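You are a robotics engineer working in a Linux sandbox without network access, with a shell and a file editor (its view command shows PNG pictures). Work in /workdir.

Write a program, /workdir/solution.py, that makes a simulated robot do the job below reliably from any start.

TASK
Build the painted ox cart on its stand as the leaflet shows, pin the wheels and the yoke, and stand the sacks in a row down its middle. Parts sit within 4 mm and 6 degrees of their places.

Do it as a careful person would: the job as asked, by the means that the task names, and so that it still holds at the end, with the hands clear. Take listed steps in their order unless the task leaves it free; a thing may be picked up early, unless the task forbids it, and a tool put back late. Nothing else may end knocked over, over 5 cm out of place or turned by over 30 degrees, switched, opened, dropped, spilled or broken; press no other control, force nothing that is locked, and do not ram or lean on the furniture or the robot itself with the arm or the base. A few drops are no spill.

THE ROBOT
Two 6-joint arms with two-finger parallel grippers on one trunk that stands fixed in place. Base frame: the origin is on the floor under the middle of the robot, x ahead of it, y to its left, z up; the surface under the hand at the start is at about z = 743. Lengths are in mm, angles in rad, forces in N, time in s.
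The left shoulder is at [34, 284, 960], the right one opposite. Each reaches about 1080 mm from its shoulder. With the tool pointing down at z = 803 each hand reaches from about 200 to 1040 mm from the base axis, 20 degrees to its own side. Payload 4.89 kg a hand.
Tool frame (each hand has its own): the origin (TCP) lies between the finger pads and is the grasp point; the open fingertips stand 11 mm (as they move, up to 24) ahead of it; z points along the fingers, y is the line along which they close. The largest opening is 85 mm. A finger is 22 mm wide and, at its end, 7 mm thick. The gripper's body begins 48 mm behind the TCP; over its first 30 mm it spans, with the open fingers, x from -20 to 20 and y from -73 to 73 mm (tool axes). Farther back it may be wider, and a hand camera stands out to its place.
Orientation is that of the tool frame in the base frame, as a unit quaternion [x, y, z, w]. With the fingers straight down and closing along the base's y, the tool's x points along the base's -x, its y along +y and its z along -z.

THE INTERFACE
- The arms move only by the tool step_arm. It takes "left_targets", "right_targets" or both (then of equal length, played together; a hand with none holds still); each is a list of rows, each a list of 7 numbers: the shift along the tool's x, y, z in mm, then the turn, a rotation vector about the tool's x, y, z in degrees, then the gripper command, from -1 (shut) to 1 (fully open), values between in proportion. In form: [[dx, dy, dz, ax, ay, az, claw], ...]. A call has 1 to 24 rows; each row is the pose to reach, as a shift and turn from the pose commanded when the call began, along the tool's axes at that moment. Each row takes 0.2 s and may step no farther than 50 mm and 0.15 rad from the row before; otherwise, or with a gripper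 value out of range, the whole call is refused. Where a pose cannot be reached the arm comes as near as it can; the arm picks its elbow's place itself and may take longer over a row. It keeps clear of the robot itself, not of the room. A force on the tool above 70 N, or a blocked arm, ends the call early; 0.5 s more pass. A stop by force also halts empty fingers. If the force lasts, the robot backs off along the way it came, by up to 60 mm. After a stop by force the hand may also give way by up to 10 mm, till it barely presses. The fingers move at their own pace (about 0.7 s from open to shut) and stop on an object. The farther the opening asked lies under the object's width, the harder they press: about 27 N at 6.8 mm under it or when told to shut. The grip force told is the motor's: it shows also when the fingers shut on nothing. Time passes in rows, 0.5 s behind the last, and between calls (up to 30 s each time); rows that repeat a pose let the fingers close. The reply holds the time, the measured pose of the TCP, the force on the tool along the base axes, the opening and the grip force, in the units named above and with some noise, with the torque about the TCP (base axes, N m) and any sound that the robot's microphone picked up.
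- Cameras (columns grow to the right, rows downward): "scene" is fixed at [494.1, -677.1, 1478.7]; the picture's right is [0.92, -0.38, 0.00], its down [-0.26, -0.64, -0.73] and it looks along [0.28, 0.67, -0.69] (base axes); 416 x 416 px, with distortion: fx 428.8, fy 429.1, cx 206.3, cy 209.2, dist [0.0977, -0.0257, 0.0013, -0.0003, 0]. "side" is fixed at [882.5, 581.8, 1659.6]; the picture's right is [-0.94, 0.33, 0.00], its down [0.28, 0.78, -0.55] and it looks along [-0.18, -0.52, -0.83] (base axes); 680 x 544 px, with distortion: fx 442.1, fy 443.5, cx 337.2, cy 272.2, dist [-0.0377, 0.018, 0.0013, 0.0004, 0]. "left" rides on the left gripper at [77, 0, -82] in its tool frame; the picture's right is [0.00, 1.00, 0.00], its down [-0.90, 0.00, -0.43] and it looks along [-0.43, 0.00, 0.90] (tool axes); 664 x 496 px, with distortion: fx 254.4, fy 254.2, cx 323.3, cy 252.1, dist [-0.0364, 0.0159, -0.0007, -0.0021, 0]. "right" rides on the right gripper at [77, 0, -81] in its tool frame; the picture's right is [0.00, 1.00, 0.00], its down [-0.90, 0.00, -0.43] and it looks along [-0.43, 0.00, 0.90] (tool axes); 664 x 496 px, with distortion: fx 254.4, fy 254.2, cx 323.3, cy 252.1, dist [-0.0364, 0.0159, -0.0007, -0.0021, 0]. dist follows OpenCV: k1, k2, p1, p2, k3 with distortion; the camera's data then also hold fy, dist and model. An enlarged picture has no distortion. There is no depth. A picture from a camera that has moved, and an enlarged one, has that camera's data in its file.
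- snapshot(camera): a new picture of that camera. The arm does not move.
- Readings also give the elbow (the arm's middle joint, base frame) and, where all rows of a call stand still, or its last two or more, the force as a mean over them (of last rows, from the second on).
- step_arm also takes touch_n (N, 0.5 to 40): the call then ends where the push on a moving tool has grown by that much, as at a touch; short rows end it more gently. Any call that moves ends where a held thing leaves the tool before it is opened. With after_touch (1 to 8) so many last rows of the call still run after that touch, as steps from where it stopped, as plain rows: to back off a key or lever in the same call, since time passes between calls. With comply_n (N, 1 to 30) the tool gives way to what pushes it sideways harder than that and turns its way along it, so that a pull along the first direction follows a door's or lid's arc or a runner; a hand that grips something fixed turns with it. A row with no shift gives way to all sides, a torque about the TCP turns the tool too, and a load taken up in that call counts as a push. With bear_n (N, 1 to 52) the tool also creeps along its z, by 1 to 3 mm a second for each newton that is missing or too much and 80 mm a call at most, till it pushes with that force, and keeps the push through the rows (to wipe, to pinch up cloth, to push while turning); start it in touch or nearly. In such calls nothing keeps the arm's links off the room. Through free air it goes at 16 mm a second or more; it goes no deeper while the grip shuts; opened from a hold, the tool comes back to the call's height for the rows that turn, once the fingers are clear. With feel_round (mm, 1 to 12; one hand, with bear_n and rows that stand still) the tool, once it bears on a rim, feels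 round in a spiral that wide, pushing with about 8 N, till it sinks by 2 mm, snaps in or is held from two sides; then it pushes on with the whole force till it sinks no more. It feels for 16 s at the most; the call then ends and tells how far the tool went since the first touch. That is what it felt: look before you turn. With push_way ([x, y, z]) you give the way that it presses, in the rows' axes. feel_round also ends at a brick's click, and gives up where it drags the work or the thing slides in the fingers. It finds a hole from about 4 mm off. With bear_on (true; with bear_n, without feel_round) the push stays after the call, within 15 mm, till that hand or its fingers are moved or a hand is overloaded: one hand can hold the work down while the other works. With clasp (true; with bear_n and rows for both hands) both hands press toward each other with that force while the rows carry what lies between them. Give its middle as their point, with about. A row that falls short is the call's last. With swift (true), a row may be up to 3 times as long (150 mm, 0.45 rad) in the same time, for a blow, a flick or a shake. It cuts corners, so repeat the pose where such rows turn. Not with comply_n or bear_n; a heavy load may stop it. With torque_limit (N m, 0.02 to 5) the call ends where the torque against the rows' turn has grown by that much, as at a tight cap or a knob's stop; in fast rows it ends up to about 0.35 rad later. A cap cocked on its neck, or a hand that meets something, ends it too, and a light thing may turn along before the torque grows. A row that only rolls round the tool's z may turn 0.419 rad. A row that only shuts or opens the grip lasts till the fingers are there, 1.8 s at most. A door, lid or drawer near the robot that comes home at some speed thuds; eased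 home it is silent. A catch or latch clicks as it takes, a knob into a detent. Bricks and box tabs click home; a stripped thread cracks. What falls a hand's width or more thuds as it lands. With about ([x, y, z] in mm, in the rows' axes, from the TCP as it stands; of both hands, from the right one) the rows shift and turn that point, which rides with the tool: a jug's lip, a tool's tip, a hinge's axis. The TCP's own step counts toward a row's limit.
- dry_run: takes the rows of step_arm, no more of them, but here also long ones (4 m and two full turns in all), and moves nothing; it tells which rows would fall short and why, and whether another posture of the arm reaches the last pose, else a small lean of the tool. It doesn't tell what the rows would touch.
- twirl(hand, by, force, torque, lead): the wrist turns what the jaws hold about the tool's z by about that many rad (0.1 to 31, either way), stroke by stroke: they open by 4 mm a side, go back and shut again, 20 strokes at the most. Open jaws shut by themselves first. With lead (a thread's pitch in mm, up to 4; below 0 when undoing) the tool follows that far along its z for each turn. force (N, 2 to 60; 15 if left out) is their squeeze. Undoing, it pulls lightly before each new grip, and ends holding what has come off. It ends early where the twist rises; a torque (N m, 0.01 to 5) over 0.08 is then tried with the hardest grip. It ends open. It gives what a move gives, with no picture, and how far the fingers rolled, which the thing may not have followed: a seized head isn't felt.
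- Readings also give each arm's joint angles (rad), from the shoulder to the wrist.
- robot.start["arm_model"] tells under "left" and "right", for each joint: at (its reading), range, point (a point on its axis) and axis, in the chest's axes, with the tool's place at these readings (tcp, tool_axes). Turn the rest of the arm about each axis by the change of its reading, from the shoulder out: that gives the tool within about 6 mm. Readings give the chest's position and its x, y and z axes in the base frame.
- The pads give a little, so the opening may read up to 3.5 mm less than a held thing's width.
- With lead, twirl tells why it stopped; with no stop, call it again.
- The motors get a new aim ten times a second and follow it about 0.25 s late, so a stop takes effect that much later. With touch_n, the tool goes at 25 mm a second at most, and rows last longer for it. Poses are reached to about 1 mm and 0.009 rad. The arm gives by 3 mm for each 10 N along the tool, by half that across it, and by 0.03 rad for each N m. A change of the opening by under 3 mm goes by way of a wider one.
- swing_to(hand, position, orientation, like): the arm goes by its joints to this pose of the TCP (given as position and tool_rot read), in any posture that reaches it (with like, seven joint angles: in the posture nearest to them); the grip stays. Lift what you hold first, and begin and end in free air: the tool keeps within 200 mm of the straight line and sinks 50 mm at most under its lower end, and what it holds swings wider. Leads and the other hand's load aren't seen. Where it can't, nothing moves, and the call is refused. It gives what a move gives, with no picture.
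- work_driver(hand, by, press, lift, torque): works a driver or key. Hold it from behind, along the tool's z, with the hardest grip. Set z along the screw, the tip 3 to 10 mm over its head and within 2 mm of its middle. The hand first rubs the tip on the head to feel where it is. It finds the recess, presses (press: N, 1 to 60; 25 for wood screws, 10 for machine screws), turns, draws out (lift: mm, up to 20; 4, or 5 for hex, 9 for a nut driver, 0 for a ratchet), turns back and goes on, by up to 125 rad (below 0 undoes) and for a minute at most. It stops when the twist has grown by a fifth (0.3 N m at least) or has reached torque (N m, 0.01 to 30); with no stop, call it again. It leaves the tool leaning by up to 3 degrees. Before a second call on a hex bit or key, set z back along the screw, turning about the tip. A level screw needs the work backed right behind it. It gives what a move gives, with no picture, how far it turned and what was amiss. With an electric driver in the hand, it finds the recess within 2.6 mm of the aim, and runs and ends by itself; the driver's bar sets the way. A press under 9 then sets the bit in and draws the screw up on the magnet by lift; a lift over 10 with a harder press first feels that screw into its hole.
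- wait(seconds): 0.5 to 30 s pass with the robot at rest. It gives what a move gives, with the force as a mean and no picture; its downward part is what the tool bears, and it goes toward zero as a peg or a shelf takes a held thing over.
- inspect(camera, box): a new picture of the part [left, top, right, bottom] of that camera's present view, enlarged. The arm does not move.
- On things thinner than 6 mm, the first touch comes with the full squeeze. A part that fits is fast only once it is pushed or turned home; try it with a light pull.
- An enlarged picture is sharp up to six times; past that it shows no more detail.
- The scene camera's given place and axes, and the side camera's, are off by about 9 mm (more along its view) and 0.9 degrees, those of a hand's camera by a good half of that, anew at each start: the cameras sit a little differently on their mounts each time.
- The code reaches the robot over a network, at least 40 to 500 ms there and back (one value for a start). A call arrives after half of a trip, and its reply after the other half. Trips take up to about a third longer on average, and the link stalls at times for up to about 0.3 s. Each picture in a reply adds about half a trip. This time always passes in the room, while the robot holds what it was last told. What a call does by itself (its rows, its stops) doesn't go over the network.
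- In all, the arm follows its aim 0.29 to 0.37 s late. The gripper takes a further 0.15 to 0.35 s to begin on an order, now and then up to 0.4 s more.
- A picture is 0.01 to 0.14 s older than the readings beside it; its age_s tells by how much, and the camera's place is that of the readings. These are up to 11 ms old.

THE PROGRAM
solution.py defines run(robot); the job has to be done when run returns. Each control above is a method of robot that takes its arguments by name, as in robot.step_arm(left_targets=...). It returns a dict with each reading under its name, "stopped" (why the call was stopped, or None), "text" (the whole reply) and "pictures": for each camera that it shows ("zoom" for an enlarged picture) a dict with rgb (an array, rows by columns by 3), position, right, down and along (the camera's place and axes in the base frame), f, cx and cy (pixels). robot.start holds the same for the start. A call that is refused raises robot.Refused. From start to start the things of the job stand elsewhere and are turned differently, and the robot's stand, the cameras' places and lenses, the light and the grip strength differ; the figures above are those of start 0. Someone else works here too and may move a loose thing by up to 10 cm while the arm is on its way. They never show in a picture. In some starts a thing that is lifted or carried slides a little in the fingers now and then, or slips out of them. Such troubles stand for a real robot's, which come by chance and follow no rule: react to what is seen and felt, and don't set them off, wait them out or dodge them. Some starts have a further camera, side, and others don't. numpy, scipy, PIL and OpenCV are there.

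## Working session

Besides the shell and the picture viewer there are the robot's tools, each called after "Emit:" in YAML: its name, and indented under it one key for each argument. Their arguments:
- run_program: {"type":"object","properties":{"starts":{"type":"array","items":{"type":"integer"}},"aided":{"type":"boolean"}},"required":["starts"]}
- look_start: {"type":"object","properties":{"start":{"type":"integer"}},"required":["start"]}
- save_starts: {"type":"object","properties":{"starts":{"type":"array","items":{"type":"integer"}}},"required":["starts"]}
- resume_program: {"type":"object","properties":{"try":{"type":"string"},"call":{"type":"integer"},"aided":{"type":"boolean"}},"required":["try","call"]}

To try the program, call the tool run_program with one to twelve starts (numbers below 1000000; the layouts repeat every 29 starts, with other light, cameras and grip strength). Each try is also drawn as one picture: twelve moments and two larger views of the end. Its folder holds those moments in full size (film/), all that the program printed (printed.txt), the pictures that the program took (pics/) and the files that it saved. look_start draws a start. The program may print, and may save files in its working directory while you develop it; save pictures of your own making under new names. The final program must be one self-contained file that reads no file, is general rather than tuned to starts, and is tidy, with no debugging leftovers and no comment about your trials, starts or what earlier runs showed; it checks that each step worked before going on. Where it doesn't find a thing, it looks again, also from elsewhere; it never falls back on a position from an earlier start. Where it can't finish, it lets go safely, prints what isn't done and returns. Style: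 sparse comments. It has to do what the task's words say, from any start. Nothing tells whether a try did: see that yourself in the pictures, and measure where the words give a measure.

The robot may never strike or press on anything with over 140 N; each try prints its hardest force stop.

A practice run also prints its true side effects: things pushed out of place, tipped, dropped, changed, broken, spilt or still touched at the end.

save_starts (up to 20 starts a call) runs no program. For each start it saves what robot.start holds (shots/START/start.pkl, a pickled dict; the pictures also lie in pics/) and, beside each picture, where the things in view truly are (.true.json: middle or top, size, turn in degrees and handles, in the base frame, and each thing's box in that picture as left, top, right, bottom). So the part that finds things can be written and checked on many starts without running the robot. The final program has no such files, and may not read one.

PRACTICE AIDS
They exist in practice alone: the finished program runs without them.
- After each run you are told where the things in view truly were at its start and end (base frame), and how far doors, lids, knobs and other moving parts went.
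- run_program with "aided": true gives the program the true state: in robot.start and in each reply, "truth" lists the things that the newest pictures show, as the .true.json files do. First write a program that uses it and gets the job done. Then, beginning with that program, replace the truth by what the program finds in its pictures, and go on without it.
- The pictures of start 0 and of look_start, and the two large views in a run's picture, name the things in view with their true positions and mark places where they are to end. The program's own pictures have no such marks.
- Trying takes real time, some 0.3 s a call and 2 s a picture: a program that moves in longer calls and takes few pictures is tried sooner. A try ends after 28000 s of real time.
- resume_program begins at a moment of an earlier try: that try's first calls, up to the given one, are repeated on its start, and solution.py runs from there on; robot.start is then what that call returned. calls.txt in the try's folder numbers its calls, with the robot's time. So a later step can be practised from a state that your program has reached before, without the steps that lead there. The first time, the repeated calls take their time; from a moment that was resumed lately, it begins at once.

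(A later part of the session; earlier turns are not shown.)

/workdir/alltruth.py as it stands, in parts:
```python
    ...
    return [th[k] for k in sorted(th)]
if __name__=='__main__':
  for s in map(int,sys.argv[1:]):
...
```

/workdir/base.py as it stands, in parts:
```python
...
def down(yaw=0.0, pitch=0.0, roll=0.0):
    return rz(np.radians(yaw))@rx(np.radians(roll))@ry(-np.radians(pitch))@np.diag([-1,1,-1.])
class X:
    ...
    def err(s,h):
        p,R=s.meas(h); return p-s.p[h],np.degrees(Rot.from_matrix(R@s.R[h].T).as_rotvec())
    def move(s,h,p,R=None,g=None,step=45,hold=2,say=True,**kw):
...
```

```bash
cd /workdir/runs/006_start0; head -28 printed.txt; cat > /workdir/mont.py <<'E'
import cv2,numpy as np,sys
def mont(names,cols=3,out='/tmp/a.png',scale=1):
    I=[cv2.imread(n if n.endswith('.png') else n+'.png') for n in names]
    I=[cv2.resize(i,(int(664*scale),int(496*scale)),interpolation=cv2.INTER_AREA) if (i.shape[1]!=664 or scale!=1) else np.pad(i,((0,9),(0,0),(0,0)))[:496].copy() for i in I]
    for i,n in zip(I,names): cv2.putText(i,n.split('/')[-1],(4,16),0,.55,(0,255,0),2)
    while len(I)%cols: I.append(I[0]*0)
    cv2.imwrite(out,np.vstack([np.hstack(I[i:i+cols]) for i in range(0,len(I),cols)]))
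if __name__=='__main__': mont(sys.argv[3:],int(sys.argv[1]),scale=float(sys.argv[2]))
E
python3 /workdir/mont.py 3 1 s0z s3z s4z s0h s2t s5t s0a s3a s4a
```

```text
right cmd [ 600. -420. 1100.] err [1.8 0.7 0.2] [0. 0. 0.] None 2.1
left cmd [ 760.  100. 1000.] err [-2.4 -1.3  2.6] [-0.21  0.12 -0.08] None 4.1
5.2 [-2.4 -1.2  2.8] [-0.21  0.12 -0.08] [0.4, -0.1, -0.2] [-0.02, 0.0, 0.01]
6.3 [-2.4 -1.3  2.8] [-0.21  0.12 -0.08] [-0.7, -0.6, -0.3] [0.01, -0.01, -0.02]
7.3 [-2.4 -1.2  2.8] [-0.21  0.12 -0.08] [-0.5, 0.6, 0.1] [-0.02, 0.0, -0.04]
8.4 [-2.4 -1.2  2.8] [-0.21  0.12 -0.08] [-0.1, 0.3, 0.4] [0.03, -0.01, -0.02]
left cmd [ 760.3  100.  1000. ] err [-1.8 -0.9  2. ] [-0.21  0.12 -0.08] None 9.8
left cmd [ 760.6  100.  1000. ] err [-0.9 -0.6  1. ] [-0.21  0.12 -0.08] None 11.1
left cmd [ 760.9  100.  1000. ] err [-1.2 -0.6  1. ] [-0.21  0.12 -0.08] None 12.5
left cmd [ 760.6  100.  1000. ] err [0.5 0.2 0.1] [-0.21  0.12 -0.08] None 13.8
left cmd [ 760.3  100.  1000. ] err [-0.3  0.6  0. ] [-0.21  0.12 -0.08] None 15.1
left cmd [ 760.  100. 1000.] err [-0.1  0.5 -1.1] [-0.21  0.12 -0.08] None 16.4
left cmd [ 760.   100.3 1000. ] err [-0.1  0.2 -1. ] [-0.21  0.12 -0.08] None 17.8
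left cmd [ 760.   100.6 1000. ] err [0.4 0.6 0. ] [-0.21  0.12 -0.08] None 19.1
left cmd [ 760.   100.3 1000. ] err [ 0.   0.  -0.3] [-0.21  0.12 -0.08] None 20.4
left cmd [ 760.  100. 1000.] err [-0.3 -0.7 -0.3] [-0.21  0.12 -0.08] None 21.8
left cmd [ 760.   100.  1000.5] err [-0.3 -0.6 -0.8] [-0.21  0.12 -0.08] None 23.1
left cmd [ 760.  100. 1000.] err [-0.3 -0.6 -0.3] [-0.21  0.12 -0.08] None 24.4
left cmd [760. 100. 980.] err [-0.4 -1.3 -1.8] [-0.21  0.12 -0.08] None 25.8
left cmd [ 760.  100. 1000.] err [-1.4  0.1 -2.2] [-0.21  0.12 -0.08] None 27.1
left cmd [ 760.  100. 1000.] err [-1.3  0.1 -2.3] [-0.14  0.12  0.2 ] None 28.4
left cmd [ 760.  100. 1000.] err [-0.4 -0.1 -1.4] [-0.14  0.12 -0.1 ] None 29.8
left cmd [ 760.  100. 1000.] err [ 0.2  0.5 -0.4] [-0.14  0.12  0.2 ] None 31.1
left cmd [ 760.  100. 1000.] err [0.  0.5 0.6] [-0.21  0.12 -0.08] None 32.4
time: 32.4
left_position: [760.0, 100.5, 1000.6]
left_tool_rot: [0.07, 0.994, -0.008, 0.086]
left_force: [-0.1, 0.4, -0.6]
```

View /tmp/a.png

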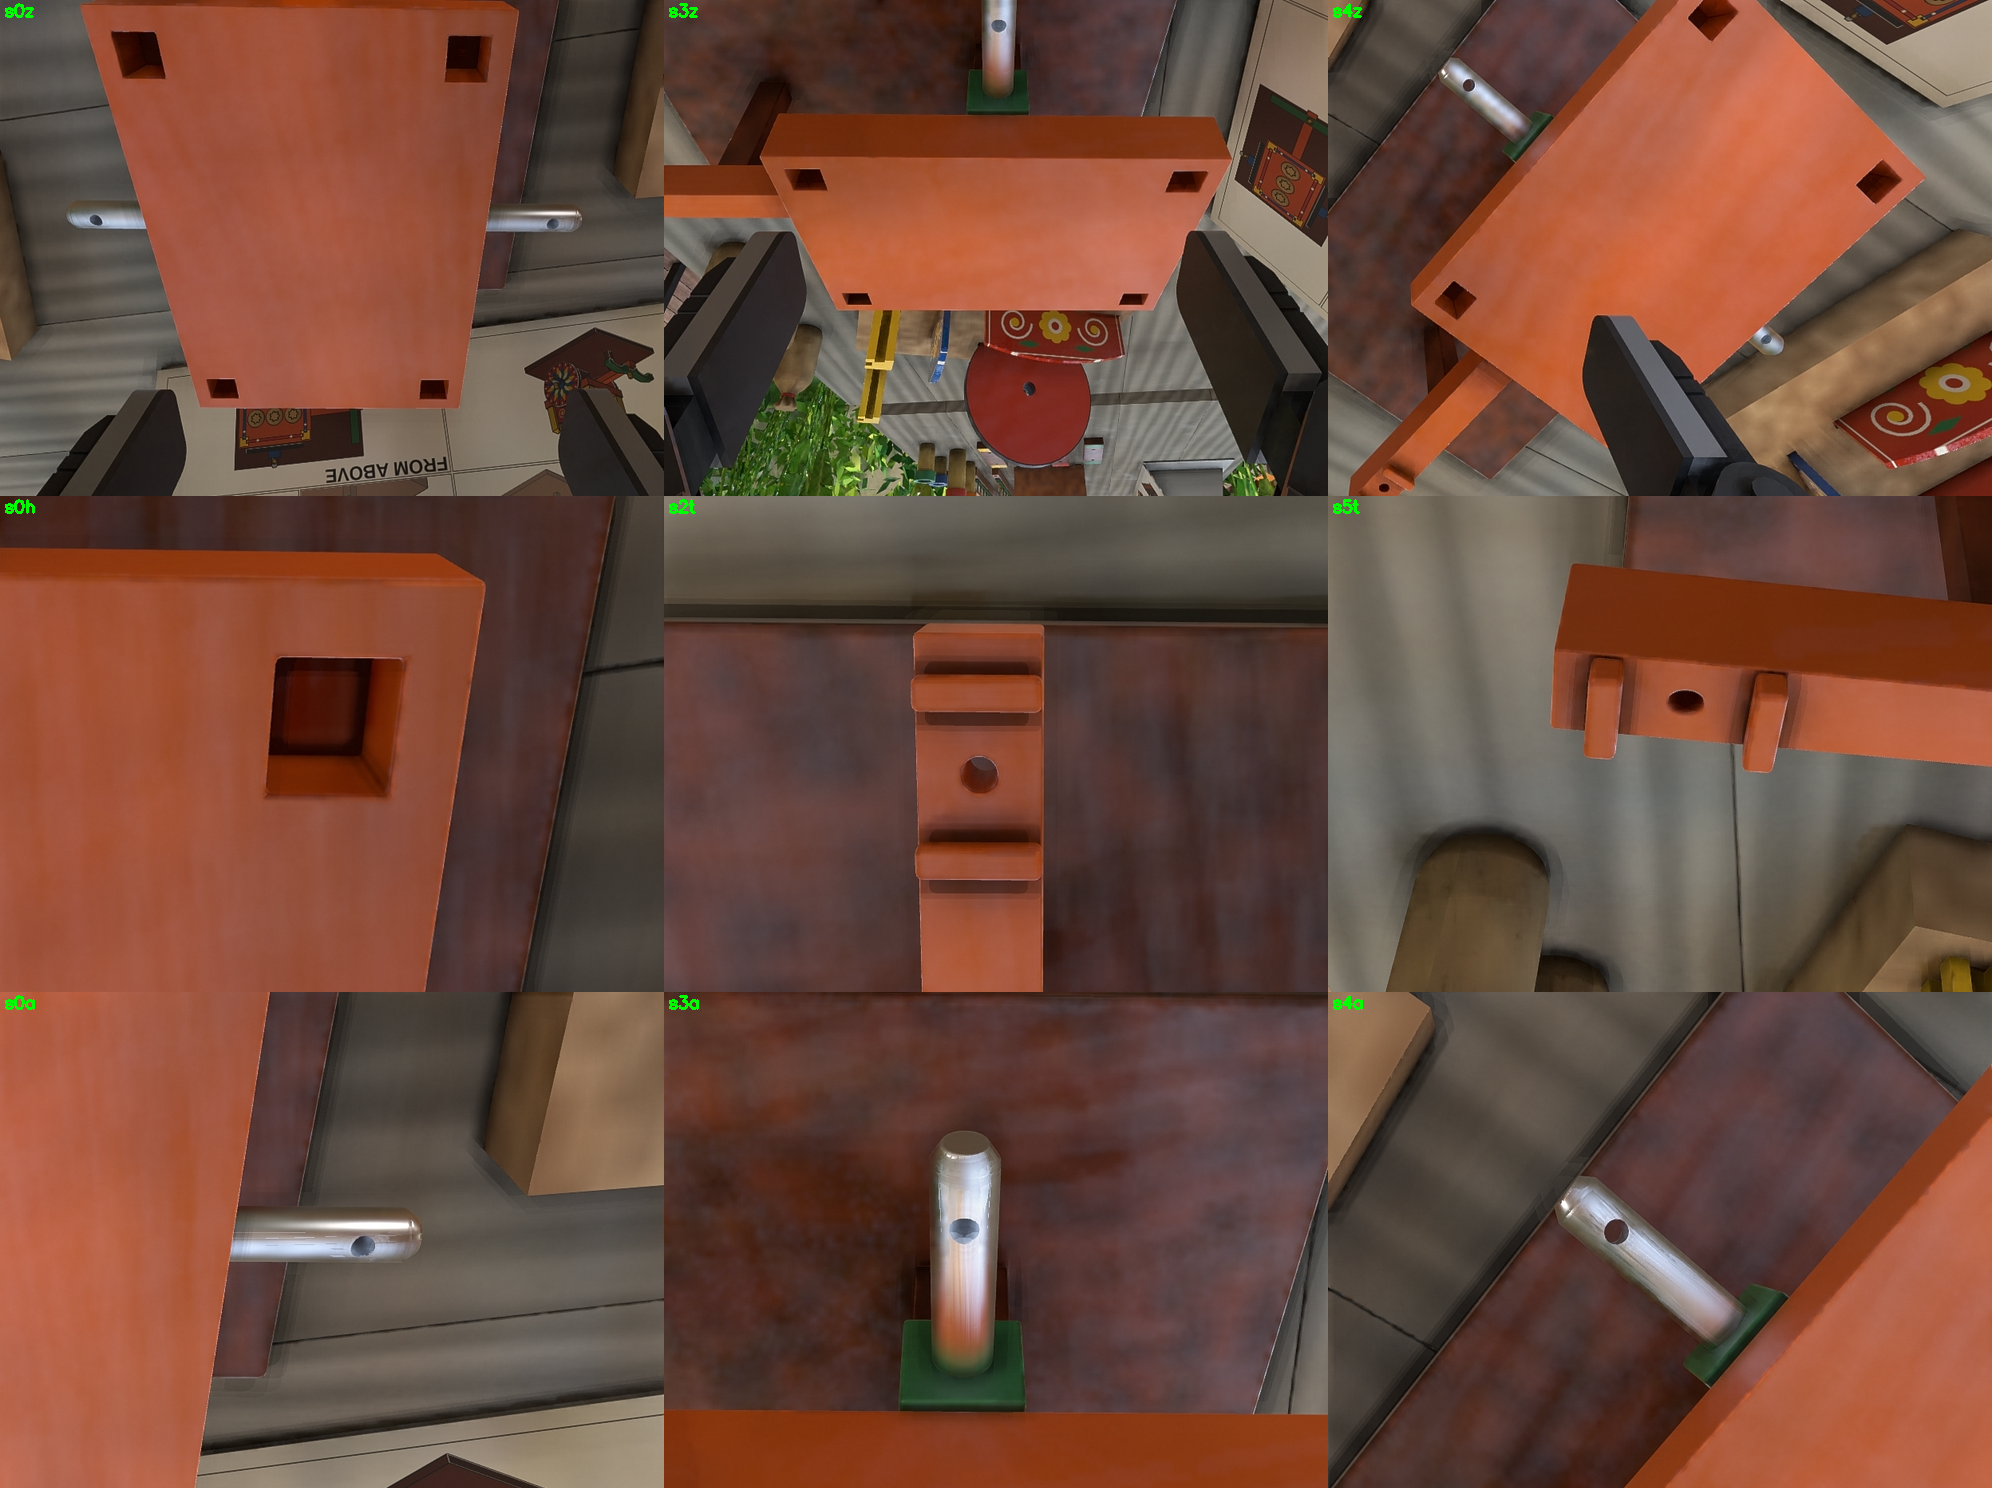

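```bash
cd /workdir; cat base.py > solution.py; cat >> solution.py <<'E'
def run(robot):
    x=X(robot)
    L='left'
    x.move(L,[700,200,1000],down(0,0),say=False)
    def seq(name,n,rows,**kw):
        E=[];t=x.last['time']
        for i in range(n):
            rr=rows(i)
            x.last=robot.step_arm(left_targets=[[*map(float,r),0,0,0,1] for r in rr],**kw)
            x.p[L]=x.p[L]+x.R[L]@np.array(rr[-1],float)
            E.append(x.err(L)[0])
        E=np.array(E)
        print(name,'dt',round((x.last['time']-t)/n,2),'mean',E.mean(0),'sd',E.std(0),'dsd',np.diff(E,axis=0).std(0)); print('   ',E[:,0].round(1)); print('   ',E[:,2].round(1))
    seq('zero1',12,lambda i:[[0,0,0]])
    seq('zero10',12,lambda i:[[0,0,0]]*10)
    seq('tiny1',16,lambda i:[[0.02*(-1)**i,0,0]])
    seq('half1',16,lambda i:[[0.5*(-1)**i,0,0]])
    seq('half1+5',16,lambda i:[[0.5*(-1)**i,0,0]]*6)
    seq('z2',16,lambda i:[[0,0,2*(-1)**i]])
    seq('z10',16,lambda i:[[0,0,10*(-1)**i]])
    seq('z10in10',16,lambda i:[[0,0,(k+1)*(-1)**i] for k in range(10)])
    seq('z40',16,lambda i:[[0,0,40*(-1)**i]]*2)
    seq('z10touch',16,lambda i:[[0,0,10*(-1)**i]],touch_n=5)
    seq('z10comply',16,lambda i:[[0,0,10*(-1)**i]],comply_n=5)
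    seq('zero1',12,lambda i:[[0,0,0]])
    print(x.last['text'])
E
```

```text
(no output)
```

Emit:
run_program:
  starts: [1]

```text
start 1: the program ran to its end; ended at 277 s after 181 calls; force stops 0; side effects: none; picture: runs/007_start1/film.png
truly, at the start (base frame, mm): cart stand middle [750.0, 10.0, 803.0], turned -90.0 degrees; painted wheel middle [873.0, 337.0, 816.0], turned -7.0 degrees; brass pin middle [946.0, 122.0, 749.0], turned -175.0 degrees; cart side middle [859.0, 236.0, 791.0], turned -7.0 degrees; cart gate middle [767.0, 293.0, 794.0], turned -97.0 degrees; painted wheel middle [902.0, -304.0, 816.0], turned -169.0 degrees; brass pin middle [747.0, -299.0, 770.0], turned -78.0 degrees; cart side middle [880.0, -204.0, 791.0], turned 12.0 degrees; cart gate middle [793.0, -267.0, 794.0], turned -78.0 degrees; grooved stake middle [725.0, 374.0, 801.0], turned -97.0 degrees; grooved stake middle [706.0, 225.0, 801.0], turned -97.0 degrees; grooved stake middle [727.0, -204.0, 801.0], turned 102.0 degrees; grooved stake middle [757.0, -351.0, 801.0], turned 102.0 degrees; ox yoke middle [568.0, 147.0, 756.0], turned -80.0 degrees; brass pin middle [949.0, 46.0, 749.0], turned 33.0 degrees; little coffee sack middle [658.0, -182.0, 784.0], turned 172.0 degrees
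truly, at the end (base frame, mm): cart stand middle [750.0, 10.0, 803.0], turned -90.0 degrees; painted wheel middle [873.0, 337.0, 816.0], turned -7.0 degrees; brass pin middle [946.0, 122.0, 749.0], turned -175.0 degrees; cart side middle [859.0, 236.0, 791.0], turned -7.0 degrees; cart gate middle [767.0, 293.0, 794.0], turned -97.0 degrees; painted wheel middle [902.0, -304.0, 816.0], turned -169.0 degrees; brass pin middle [747.0, -299.0, 770.0], turned -78.0 degrees; cart side middle [880.0, -204.0, 791.0], turned 12.0 degrees; cart gate middle [793.0, -267.0, 794.0], turned -78.0 degrees; grooved stake middle [725.0, 374.0, 801.0], turned -97.0 degrees; grooved stake middle [706.0, 225.0, 801.0], turned -97.0 degrees; grooved stake middle [727.0, -204.0, 801.0], turned 102.0 degrees; grooved stake middle [757.0, -351.0, 801.0], turned 102.0 degrees; ox yoke middle [568.0, 147.0, 756.0], turned -80.0 degrees; brass pin middle [949.0, 46.0, 749.0], turned 33.0 degrees; little coffee sack middle [658.0, -182.0, 784.0], turned 172.0 degrees
 sd [0.48 0.51 0.29] dsd [0.66 0.6  0.31]
    [ 0.8  0.2  0.6  0.3  0.5 -0.6  0.3 -0.7 -0.5  0.1  0.8  0.2  0.8 -0.3  0.  -0.1]
    [-1.1 -0.1 -0.3 -0.2 -0.2 -0.2 -0.1 -0.3 -0.2 -0.3 -0.5 -0.8 -0.4 -0.6 -0.8 -0.8]
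z10 dt 1.13 mean [-0.13 -0.49  0.28] sd [0.87 0.87 0.72] dsd [0.86 0.75 1.  ]
    [ 0.3  0.9  0.3 -1.2  0.3 -0.2  0.1  0.7  1.5  0.   0.7 -0.6 -1.  -1.2 -1.4 -1.3]
    [-0.8  0.6  1.2 -0.8  1.3  1.1  1.   0.4 -0.1 -0.4  0.5 -0.2 -0.1 -0.8  0.4  1.1]
z10in10 dt 2.91 mean [-0.18 -0.2  -0.09] sd [0.4  0.41 0.46] dsd [0.56 0.47 0.7 ]
    [-0.3 -0.3 -0.2 -0.1 -0.3  0.5 -0.5  0.1  0.3  0.4 -0.5 -0.6 -0.8 -0.2 -0.7  0.4]
    [ 0.  -0.6  0.3 -1.2 -0.1  0.4 -0.2 -0.6 -0.2  0.3  0.2  0.8 -0.1  0.   0.1 -0.5]
z40 dt 1.32 mean [ 0.59 -2.4  -2.19] sd [1.37 1.36 1.47] dsd [1.52 1.24 1.37]
    [-0.4  1.3  1.4 -0.6 -1.6 -1.6  0.   2.8  2.4  2.1  1.7 -0.6  1.2  0.6  1.6 -0.9]
    [-1.5 -1.9 -1.2 -3.  -4.2 -4.2 -4.5 -3.2 -3.1 -2.9 -1.6 -0.7 -1.5  0.4 -2.3  0.4]
z10touch dt 1.33 mean [-0.22 -0.38 -0.16] sd [0.76 1.   0.4 ] dsd [0.75 0.81 0.55]
    [ 0.1 -0.4 -0.6 -1.7 -0.9 -1.3 -0.7 -0.4 -0.3  0.2  0.8  1.2  0.1  1.  -0.6 -0.1]
    [-0.4 -0.2 -0.3 -0.7 -0.3 -0.2 -0.1  0.2  0.3  0.2  0.7 -0.6  0.1 -0.1 -1.  -0.1]
z10comply dt 1.13 mean [-0.18  0.94 -0.31] sd [0.11 0.17 0.32] dsd [0.11 0.16 0.53]
    [ 0.  -0.1  0.  -0.2 -0.2 -0.1 -0.3 -0.3 -0.3 -0.4 -0.2 -0.1 -0.2 -0.2 -0.1 -0.1]
    [ 0.  -0.1 -0.2 -0.8 -0.1 -0.6 -0.2 -0.9 -0.2 -0.8 -0.3  0.2 -0.4  0.1 -0.5 -0.2]
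zero1 dt 1.12 mean [-0.1  0.6 -0.2] sd [0. 0. 0.] dsd [0. 0. 0.]
    [-0.1 -0.1 -0.1 -0.1 -0.1 -0.1 -0.1 -0.1 -0.1 -0.1 -0.1 -0.1]
    [-0.2 -0.2 -0.2 -0.2 -0.2 -0.2 -0.2 -0.2 -0.2 -0.2 -0.2 -0.2]
time: 277.4
left_position: [699.9, 200.6, 999.8]
left_tool_rot: [0.0, 1.0, 0.0, 0.0]
left_force: [-0.4, 0.7, -1.1]
left_mean force: [0.0, 0.15, 0.02]
left_wrist_torque: [0.01, 0.03, -0.01]
left_width: 85.4
left_grasp_force: 0.1
left_joint angles: [0.131, 0.449, 0.0, 1.382, 1.831, 1.571, 0.131]
left_elbow: [244.7, 387.8, 1340.8]
right_position: [512.4, -333.3, 1060.0]
right_tool_rot: [0.0, 1.0, 0.0, 0.0]
right_force: [0.5, 0.0, -0.1]
right_mean force: [0.15, 0.13, -0.01]
right_wrist_torque: [-0.02, 0.03, 0.0]
right_width: 85.0
right_grasp_force: 0.1
right_joint angles: [-0.106, -0.101, 0.0, 1.878, 1.778, 1.571, -0.106]
right_elbow: [17.1, -409.1, 1379.7]
left joints allow a turn about the tool's z of: [3.142, -2.793]
chest position: [0.1, 0.0, 959.9]
chest axes: [[1.0, 0.0, 0.0], [0.0, 1.0, 0.0], [0.0, 0.0, 1.0]]
```

```bash
cd /workdir; head -36 $(ls -d runs/* | tail -1)/printed.txt; cd runs/006_start0;python3 /workdir/mont.py 3 1 r0 r0a r0b r0c r1a y0 y0a y0b p0a
```

```text
zero1 dt 1.13 mean [ 1.8 -0.5  0.8] sd [0. 0. 0.] dsd [0. 0. 0.]
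    [1.8 1.8 1.8 1.8 1.8 1.8 1.8 1.8 1.8 1.8 1.8 1.8]
    [0.8 0.8 0.8 0.8 0.8 0.8 0.8 0.8 0.8 0.8 0.8 0.8]
zero10 dt 2.92 mean [ 1.8 -0.5  0.8] sd [0. 0. 0.] dsd [0. 0. 0.]
    [1.8 1.8 1.8 1.8 1.8 1.8 1.8 1.8 1.8 1.8 1.8 1.8]
    [0.8 0.8 0.8 0.8 0.8 0.8 0.8 0.8 0.8 0.8 0.8 0.8]
tiny1 dt 1.11 mean [ 1.81 -0.5   0.8 ] sd [0.01 0.   0.  ] dsd [0.02 0.   0.  ]
    [1.8 1.8 1.8 1.8 1.8 1.8 1.8 1.8 1.8 1.8 1.8 1.8 1.8 1.8 1.8 1.8]
    [0.8 0.8 0.8 0.8 0.8 0.8 0.8 0.8 0.8 0.8 0.8 0.8 0.8 0.8 0.8 0.8]
half1 dt 1.13 mean [0.36 0.23 0.05] sd [0.4  0.43 0.33] dsd [0.49 0.32 0.23]
    [ 1.   0.5 -0.2  0.2 -0.2  0.4  0.9  0.4  0.9  0.4  0.9  0.4  0.3 -0.2  0.3 -0.2]
    [ 0.6  0.5  0.6  0.2  0.6 -0.1  0.  -0.1 -0.1 -0.1 -0.1 -0.1 -0.2 -0.3 -0.3 -0.3]
half1+5 dt 2.13 mean [ 0.32 -0.24 -0.28] sd [0.5  0.43 0.24] dsd [0.47 0.48 0.33]
    [-0.4 -0.2  0.3 -0.2 -0.5  0.4  0.5 -0.1  0.5  0.   0.5  0.5  1.   0.8  1.3  0.8]
    [-0.3 -0.3 -0.3 -0.3 -1.1 -0.2 -0.1 -0.1 -0.1 -0.1 -0.1 -0.4 -0.4 -0.2 -0.2 -0.2]
z2 dt 1.13 mean [ 0.15  0.4  -0.43] sd [0.48 0.51 0.29] dsd [0.66 0.6  0.31]
    [ 0.8  0.2  0.6  0.3  0.5 -0.6  0.3 -0.7 -0.5  0.1  0.8  0.2  0.8 -0.3  0.  -0.1]
    [-1.1 -0.1 -0.3 -0.2 -0.2 -0.2 -0.1 -0.3 -0.2 -0.3 -0.5 -0.8 -0.4 -0.6 -0.8 -0.8]
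z10 dt 1.13 mean [-0.13 -0.49  0.28] sd [0.87 0.87 0.72] dsd [0.86 0.75 1.  ]
    [ 0.3  0.9  0.3 -1.2  0.3 -0.2  0.1  0.7  1.5  0.   0.7 -0.6 -1.  -1.2 -1.4 -1.3]
    [-0.8  0.6  1.2 -0.8  1.3  1.1  1.   0.4 -0.1 -0.4  0.5 -0.2 -0.1 -0.8  0.4  1.1]
z10in10 dt 2.91 mean [-0.18 -0.2  -0.09] sd [0.4  0.41 0.46] dsd [0.56 0.47 0.7 ]
    [-0.3 -0.3 -0.2 -0.1 -0.3  0.5 -0.5  0.1  0.3  0.4 -0.5 -0.6 -0.8 -0.2 -0.7  0.4]
    [ 0.  -0.6  0.3 -1.2 -0.1  0.4 -0.2 -0.6 -0.2  0.3  0.2  0.8 -0.1  0.   0.1 -0.5]
z40 dt 1.32 mean [ 0.59 -2.4  -2.19] sd [1.37 1.36 1.47] dsd [1.52 1.24 1.37]
    [-0.4  1.3  1.4 -0.6 -1.6 -1.6  0.   2.8  2.4  2.1  1.7 -0.6  1.2  0.6  1.6 -0.9]
    [-1.5 -1.9 -1.2 -3.  -4.2 -4.2 -4.5 -3.2 -3.1 -2.9 -1.6 -0.7 -1.5  0.4 -2.3  0.4]
z10touch dt 1.33 mean [-0.22 -0.38 -0.16] sd [0.76 1.   0.4 ] dsd [0.75 0.81 0.55]
    [ 0.1 -0.4 -0.6 -1.7 -0.9 -1.3 -0.7 -0.4 -0.3  0.2  0.8  1.2  0.1  1.  -0.6 -0.1]
    [-0.4 -0.2 -0.3 -0.7 -0.3 -0.2 -0.1  0.2  0.3  0.2  0.7 -0.6  0.1 -0.1 -1.  -0.1]
z10comply dt 1.13 mean [-0.18  0.94 -0.31] sd [0.11 0.17 0.32] dsd [0.11 0.16 0.53]
    [ 0.  -0.1  0.  -0.2 -0.2 -0.1 -0.3 -0.3 -0.3 -0.4 -0.2 -0.1 -0.2 -0.2 -0.1 -0.1]
    [ 0.  -0.1 -0.2 -0.8 -0.1 -0.6 -0.2 -0.9 -0.2 -0.8 -0.3  0.2 -0.4  0.1 -0.5 -0.2]
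zero1 dt 1.12 mean [-0.1  0.6 -0.2] sd [0. 0. 0.] dsd [0. 0. 0.]
    [-0.1 -0.1 -0.1 -0.1 -0.1 -0.1 -0.1 -0.1 -0.1 -0.1 -0.1 -0.1]
    [-0.2 -0.2 -0.2 -0.2 -0.2 -0.2 -0.2 -0.2 -0.2 -0.2 -0.2 -0.2]
```

View /tmp/a.png

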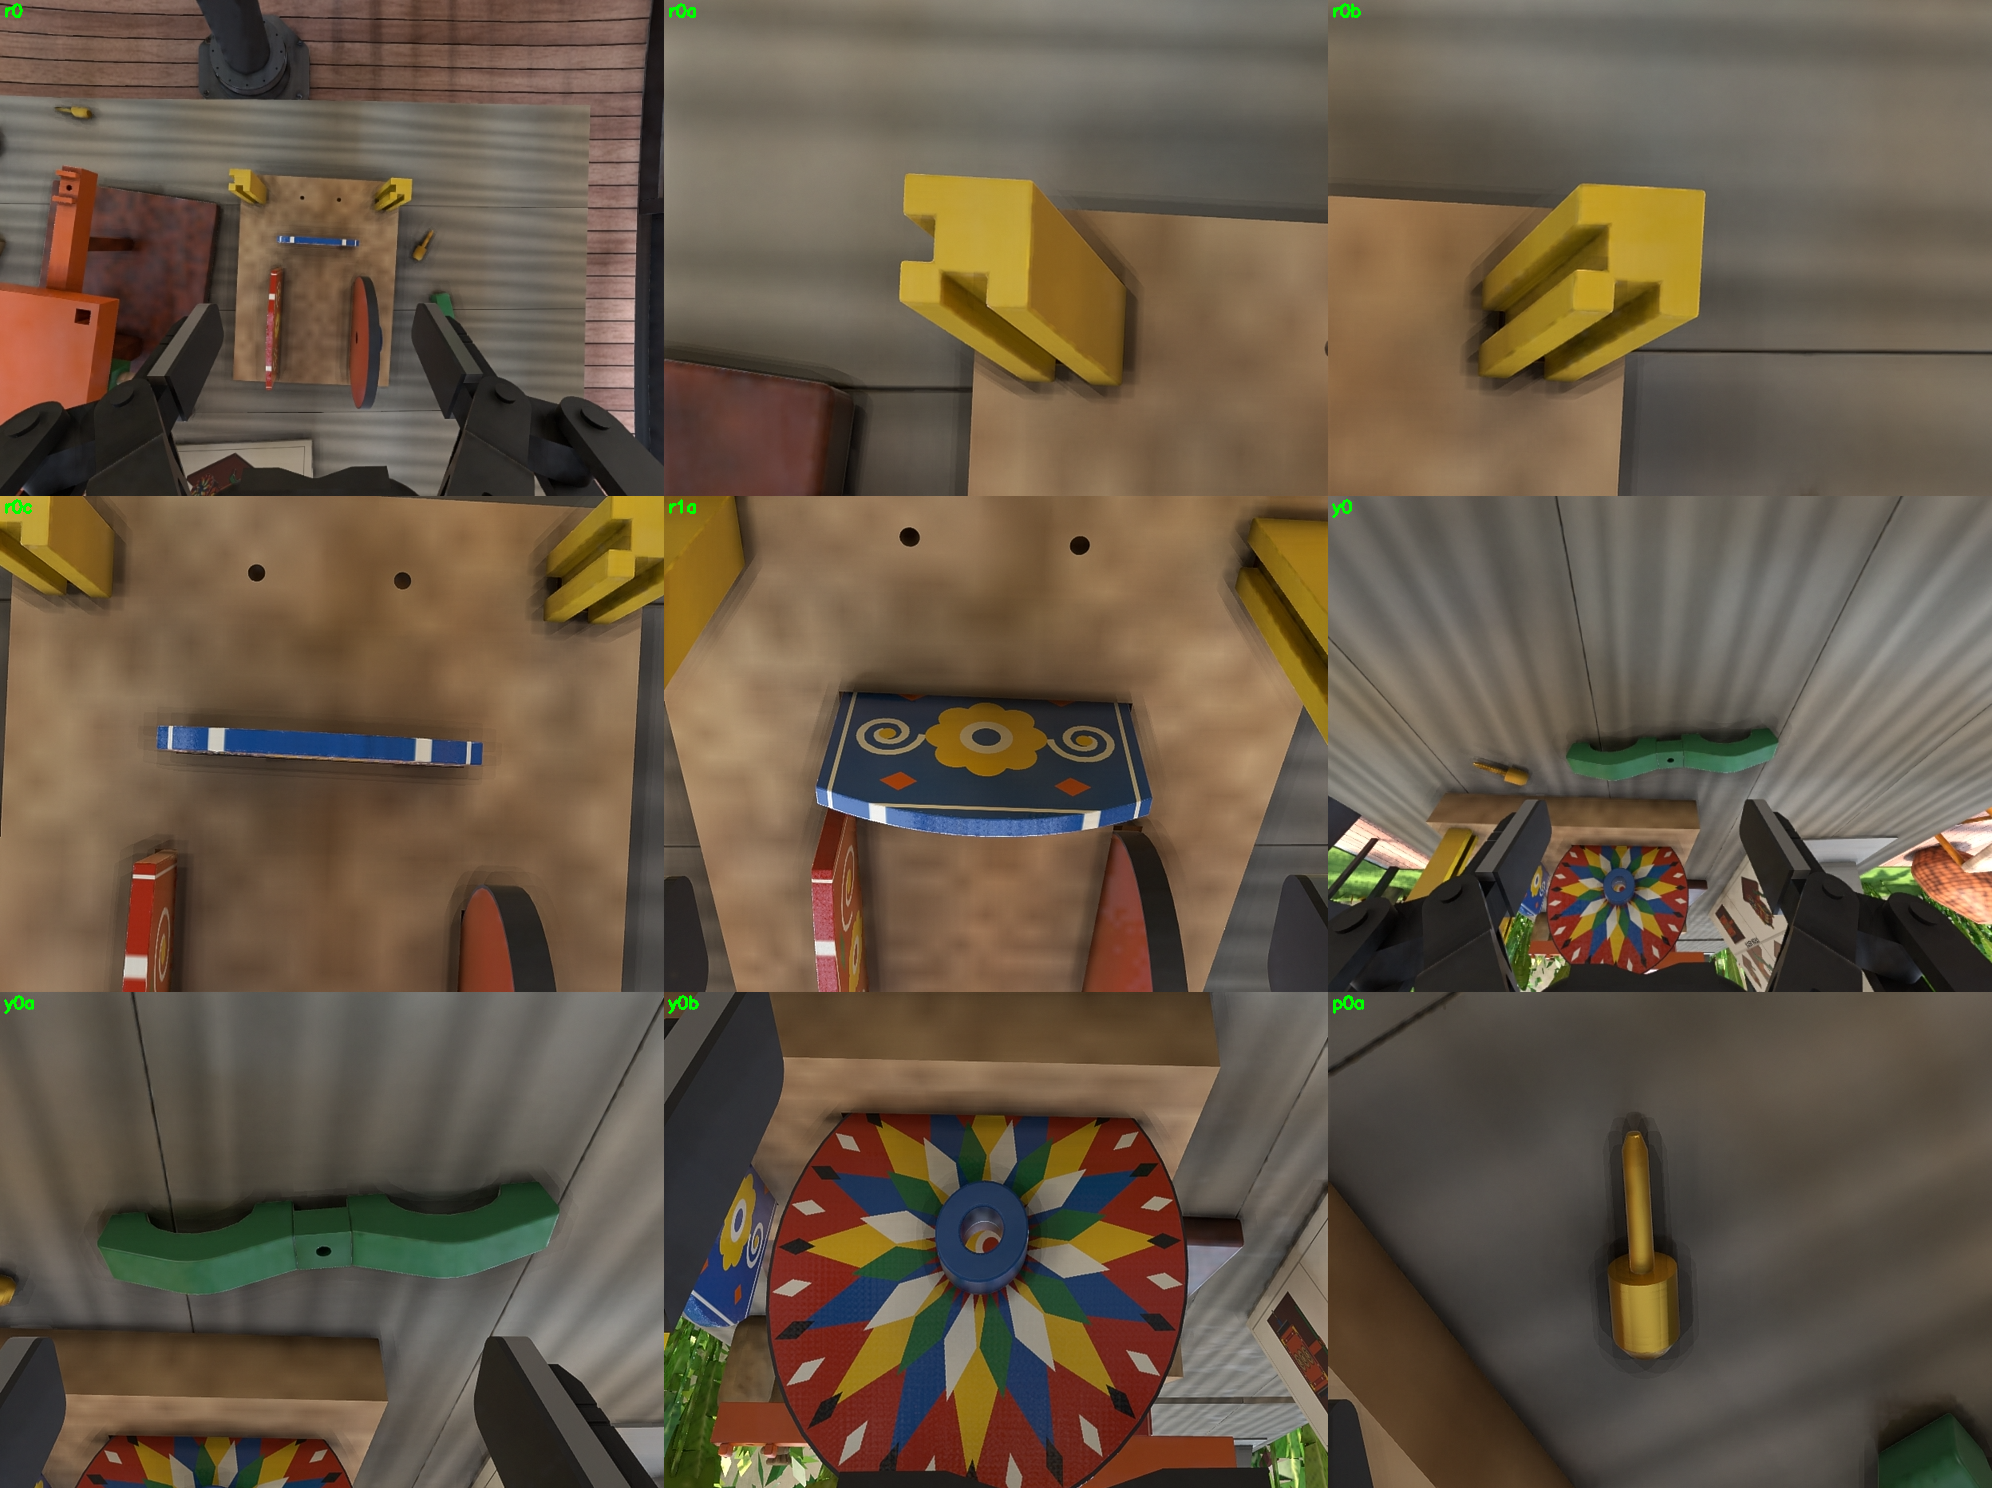

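```bash
cd /workdir; python3 -c "
import cv2,numpy as np
I=[]
for s in range(10,40):
    i=cv2.imread(f'shots/{s}/pics/000_'+('left','right')[s%2]+'.png')[90:420]
    i=cv2.resize(i,(398,198),interpolation=cv2.INTER_AREA); cv2.putText(i,str(s),(4,16),0,.55,(0,255,0),2); I.append(i)
cv2.imwrite('/tmp/a.png',np.vstack([np.hstack(I[i:i+5]) for i in range(0,30,5)]))
"
```

```text
(no output)
```

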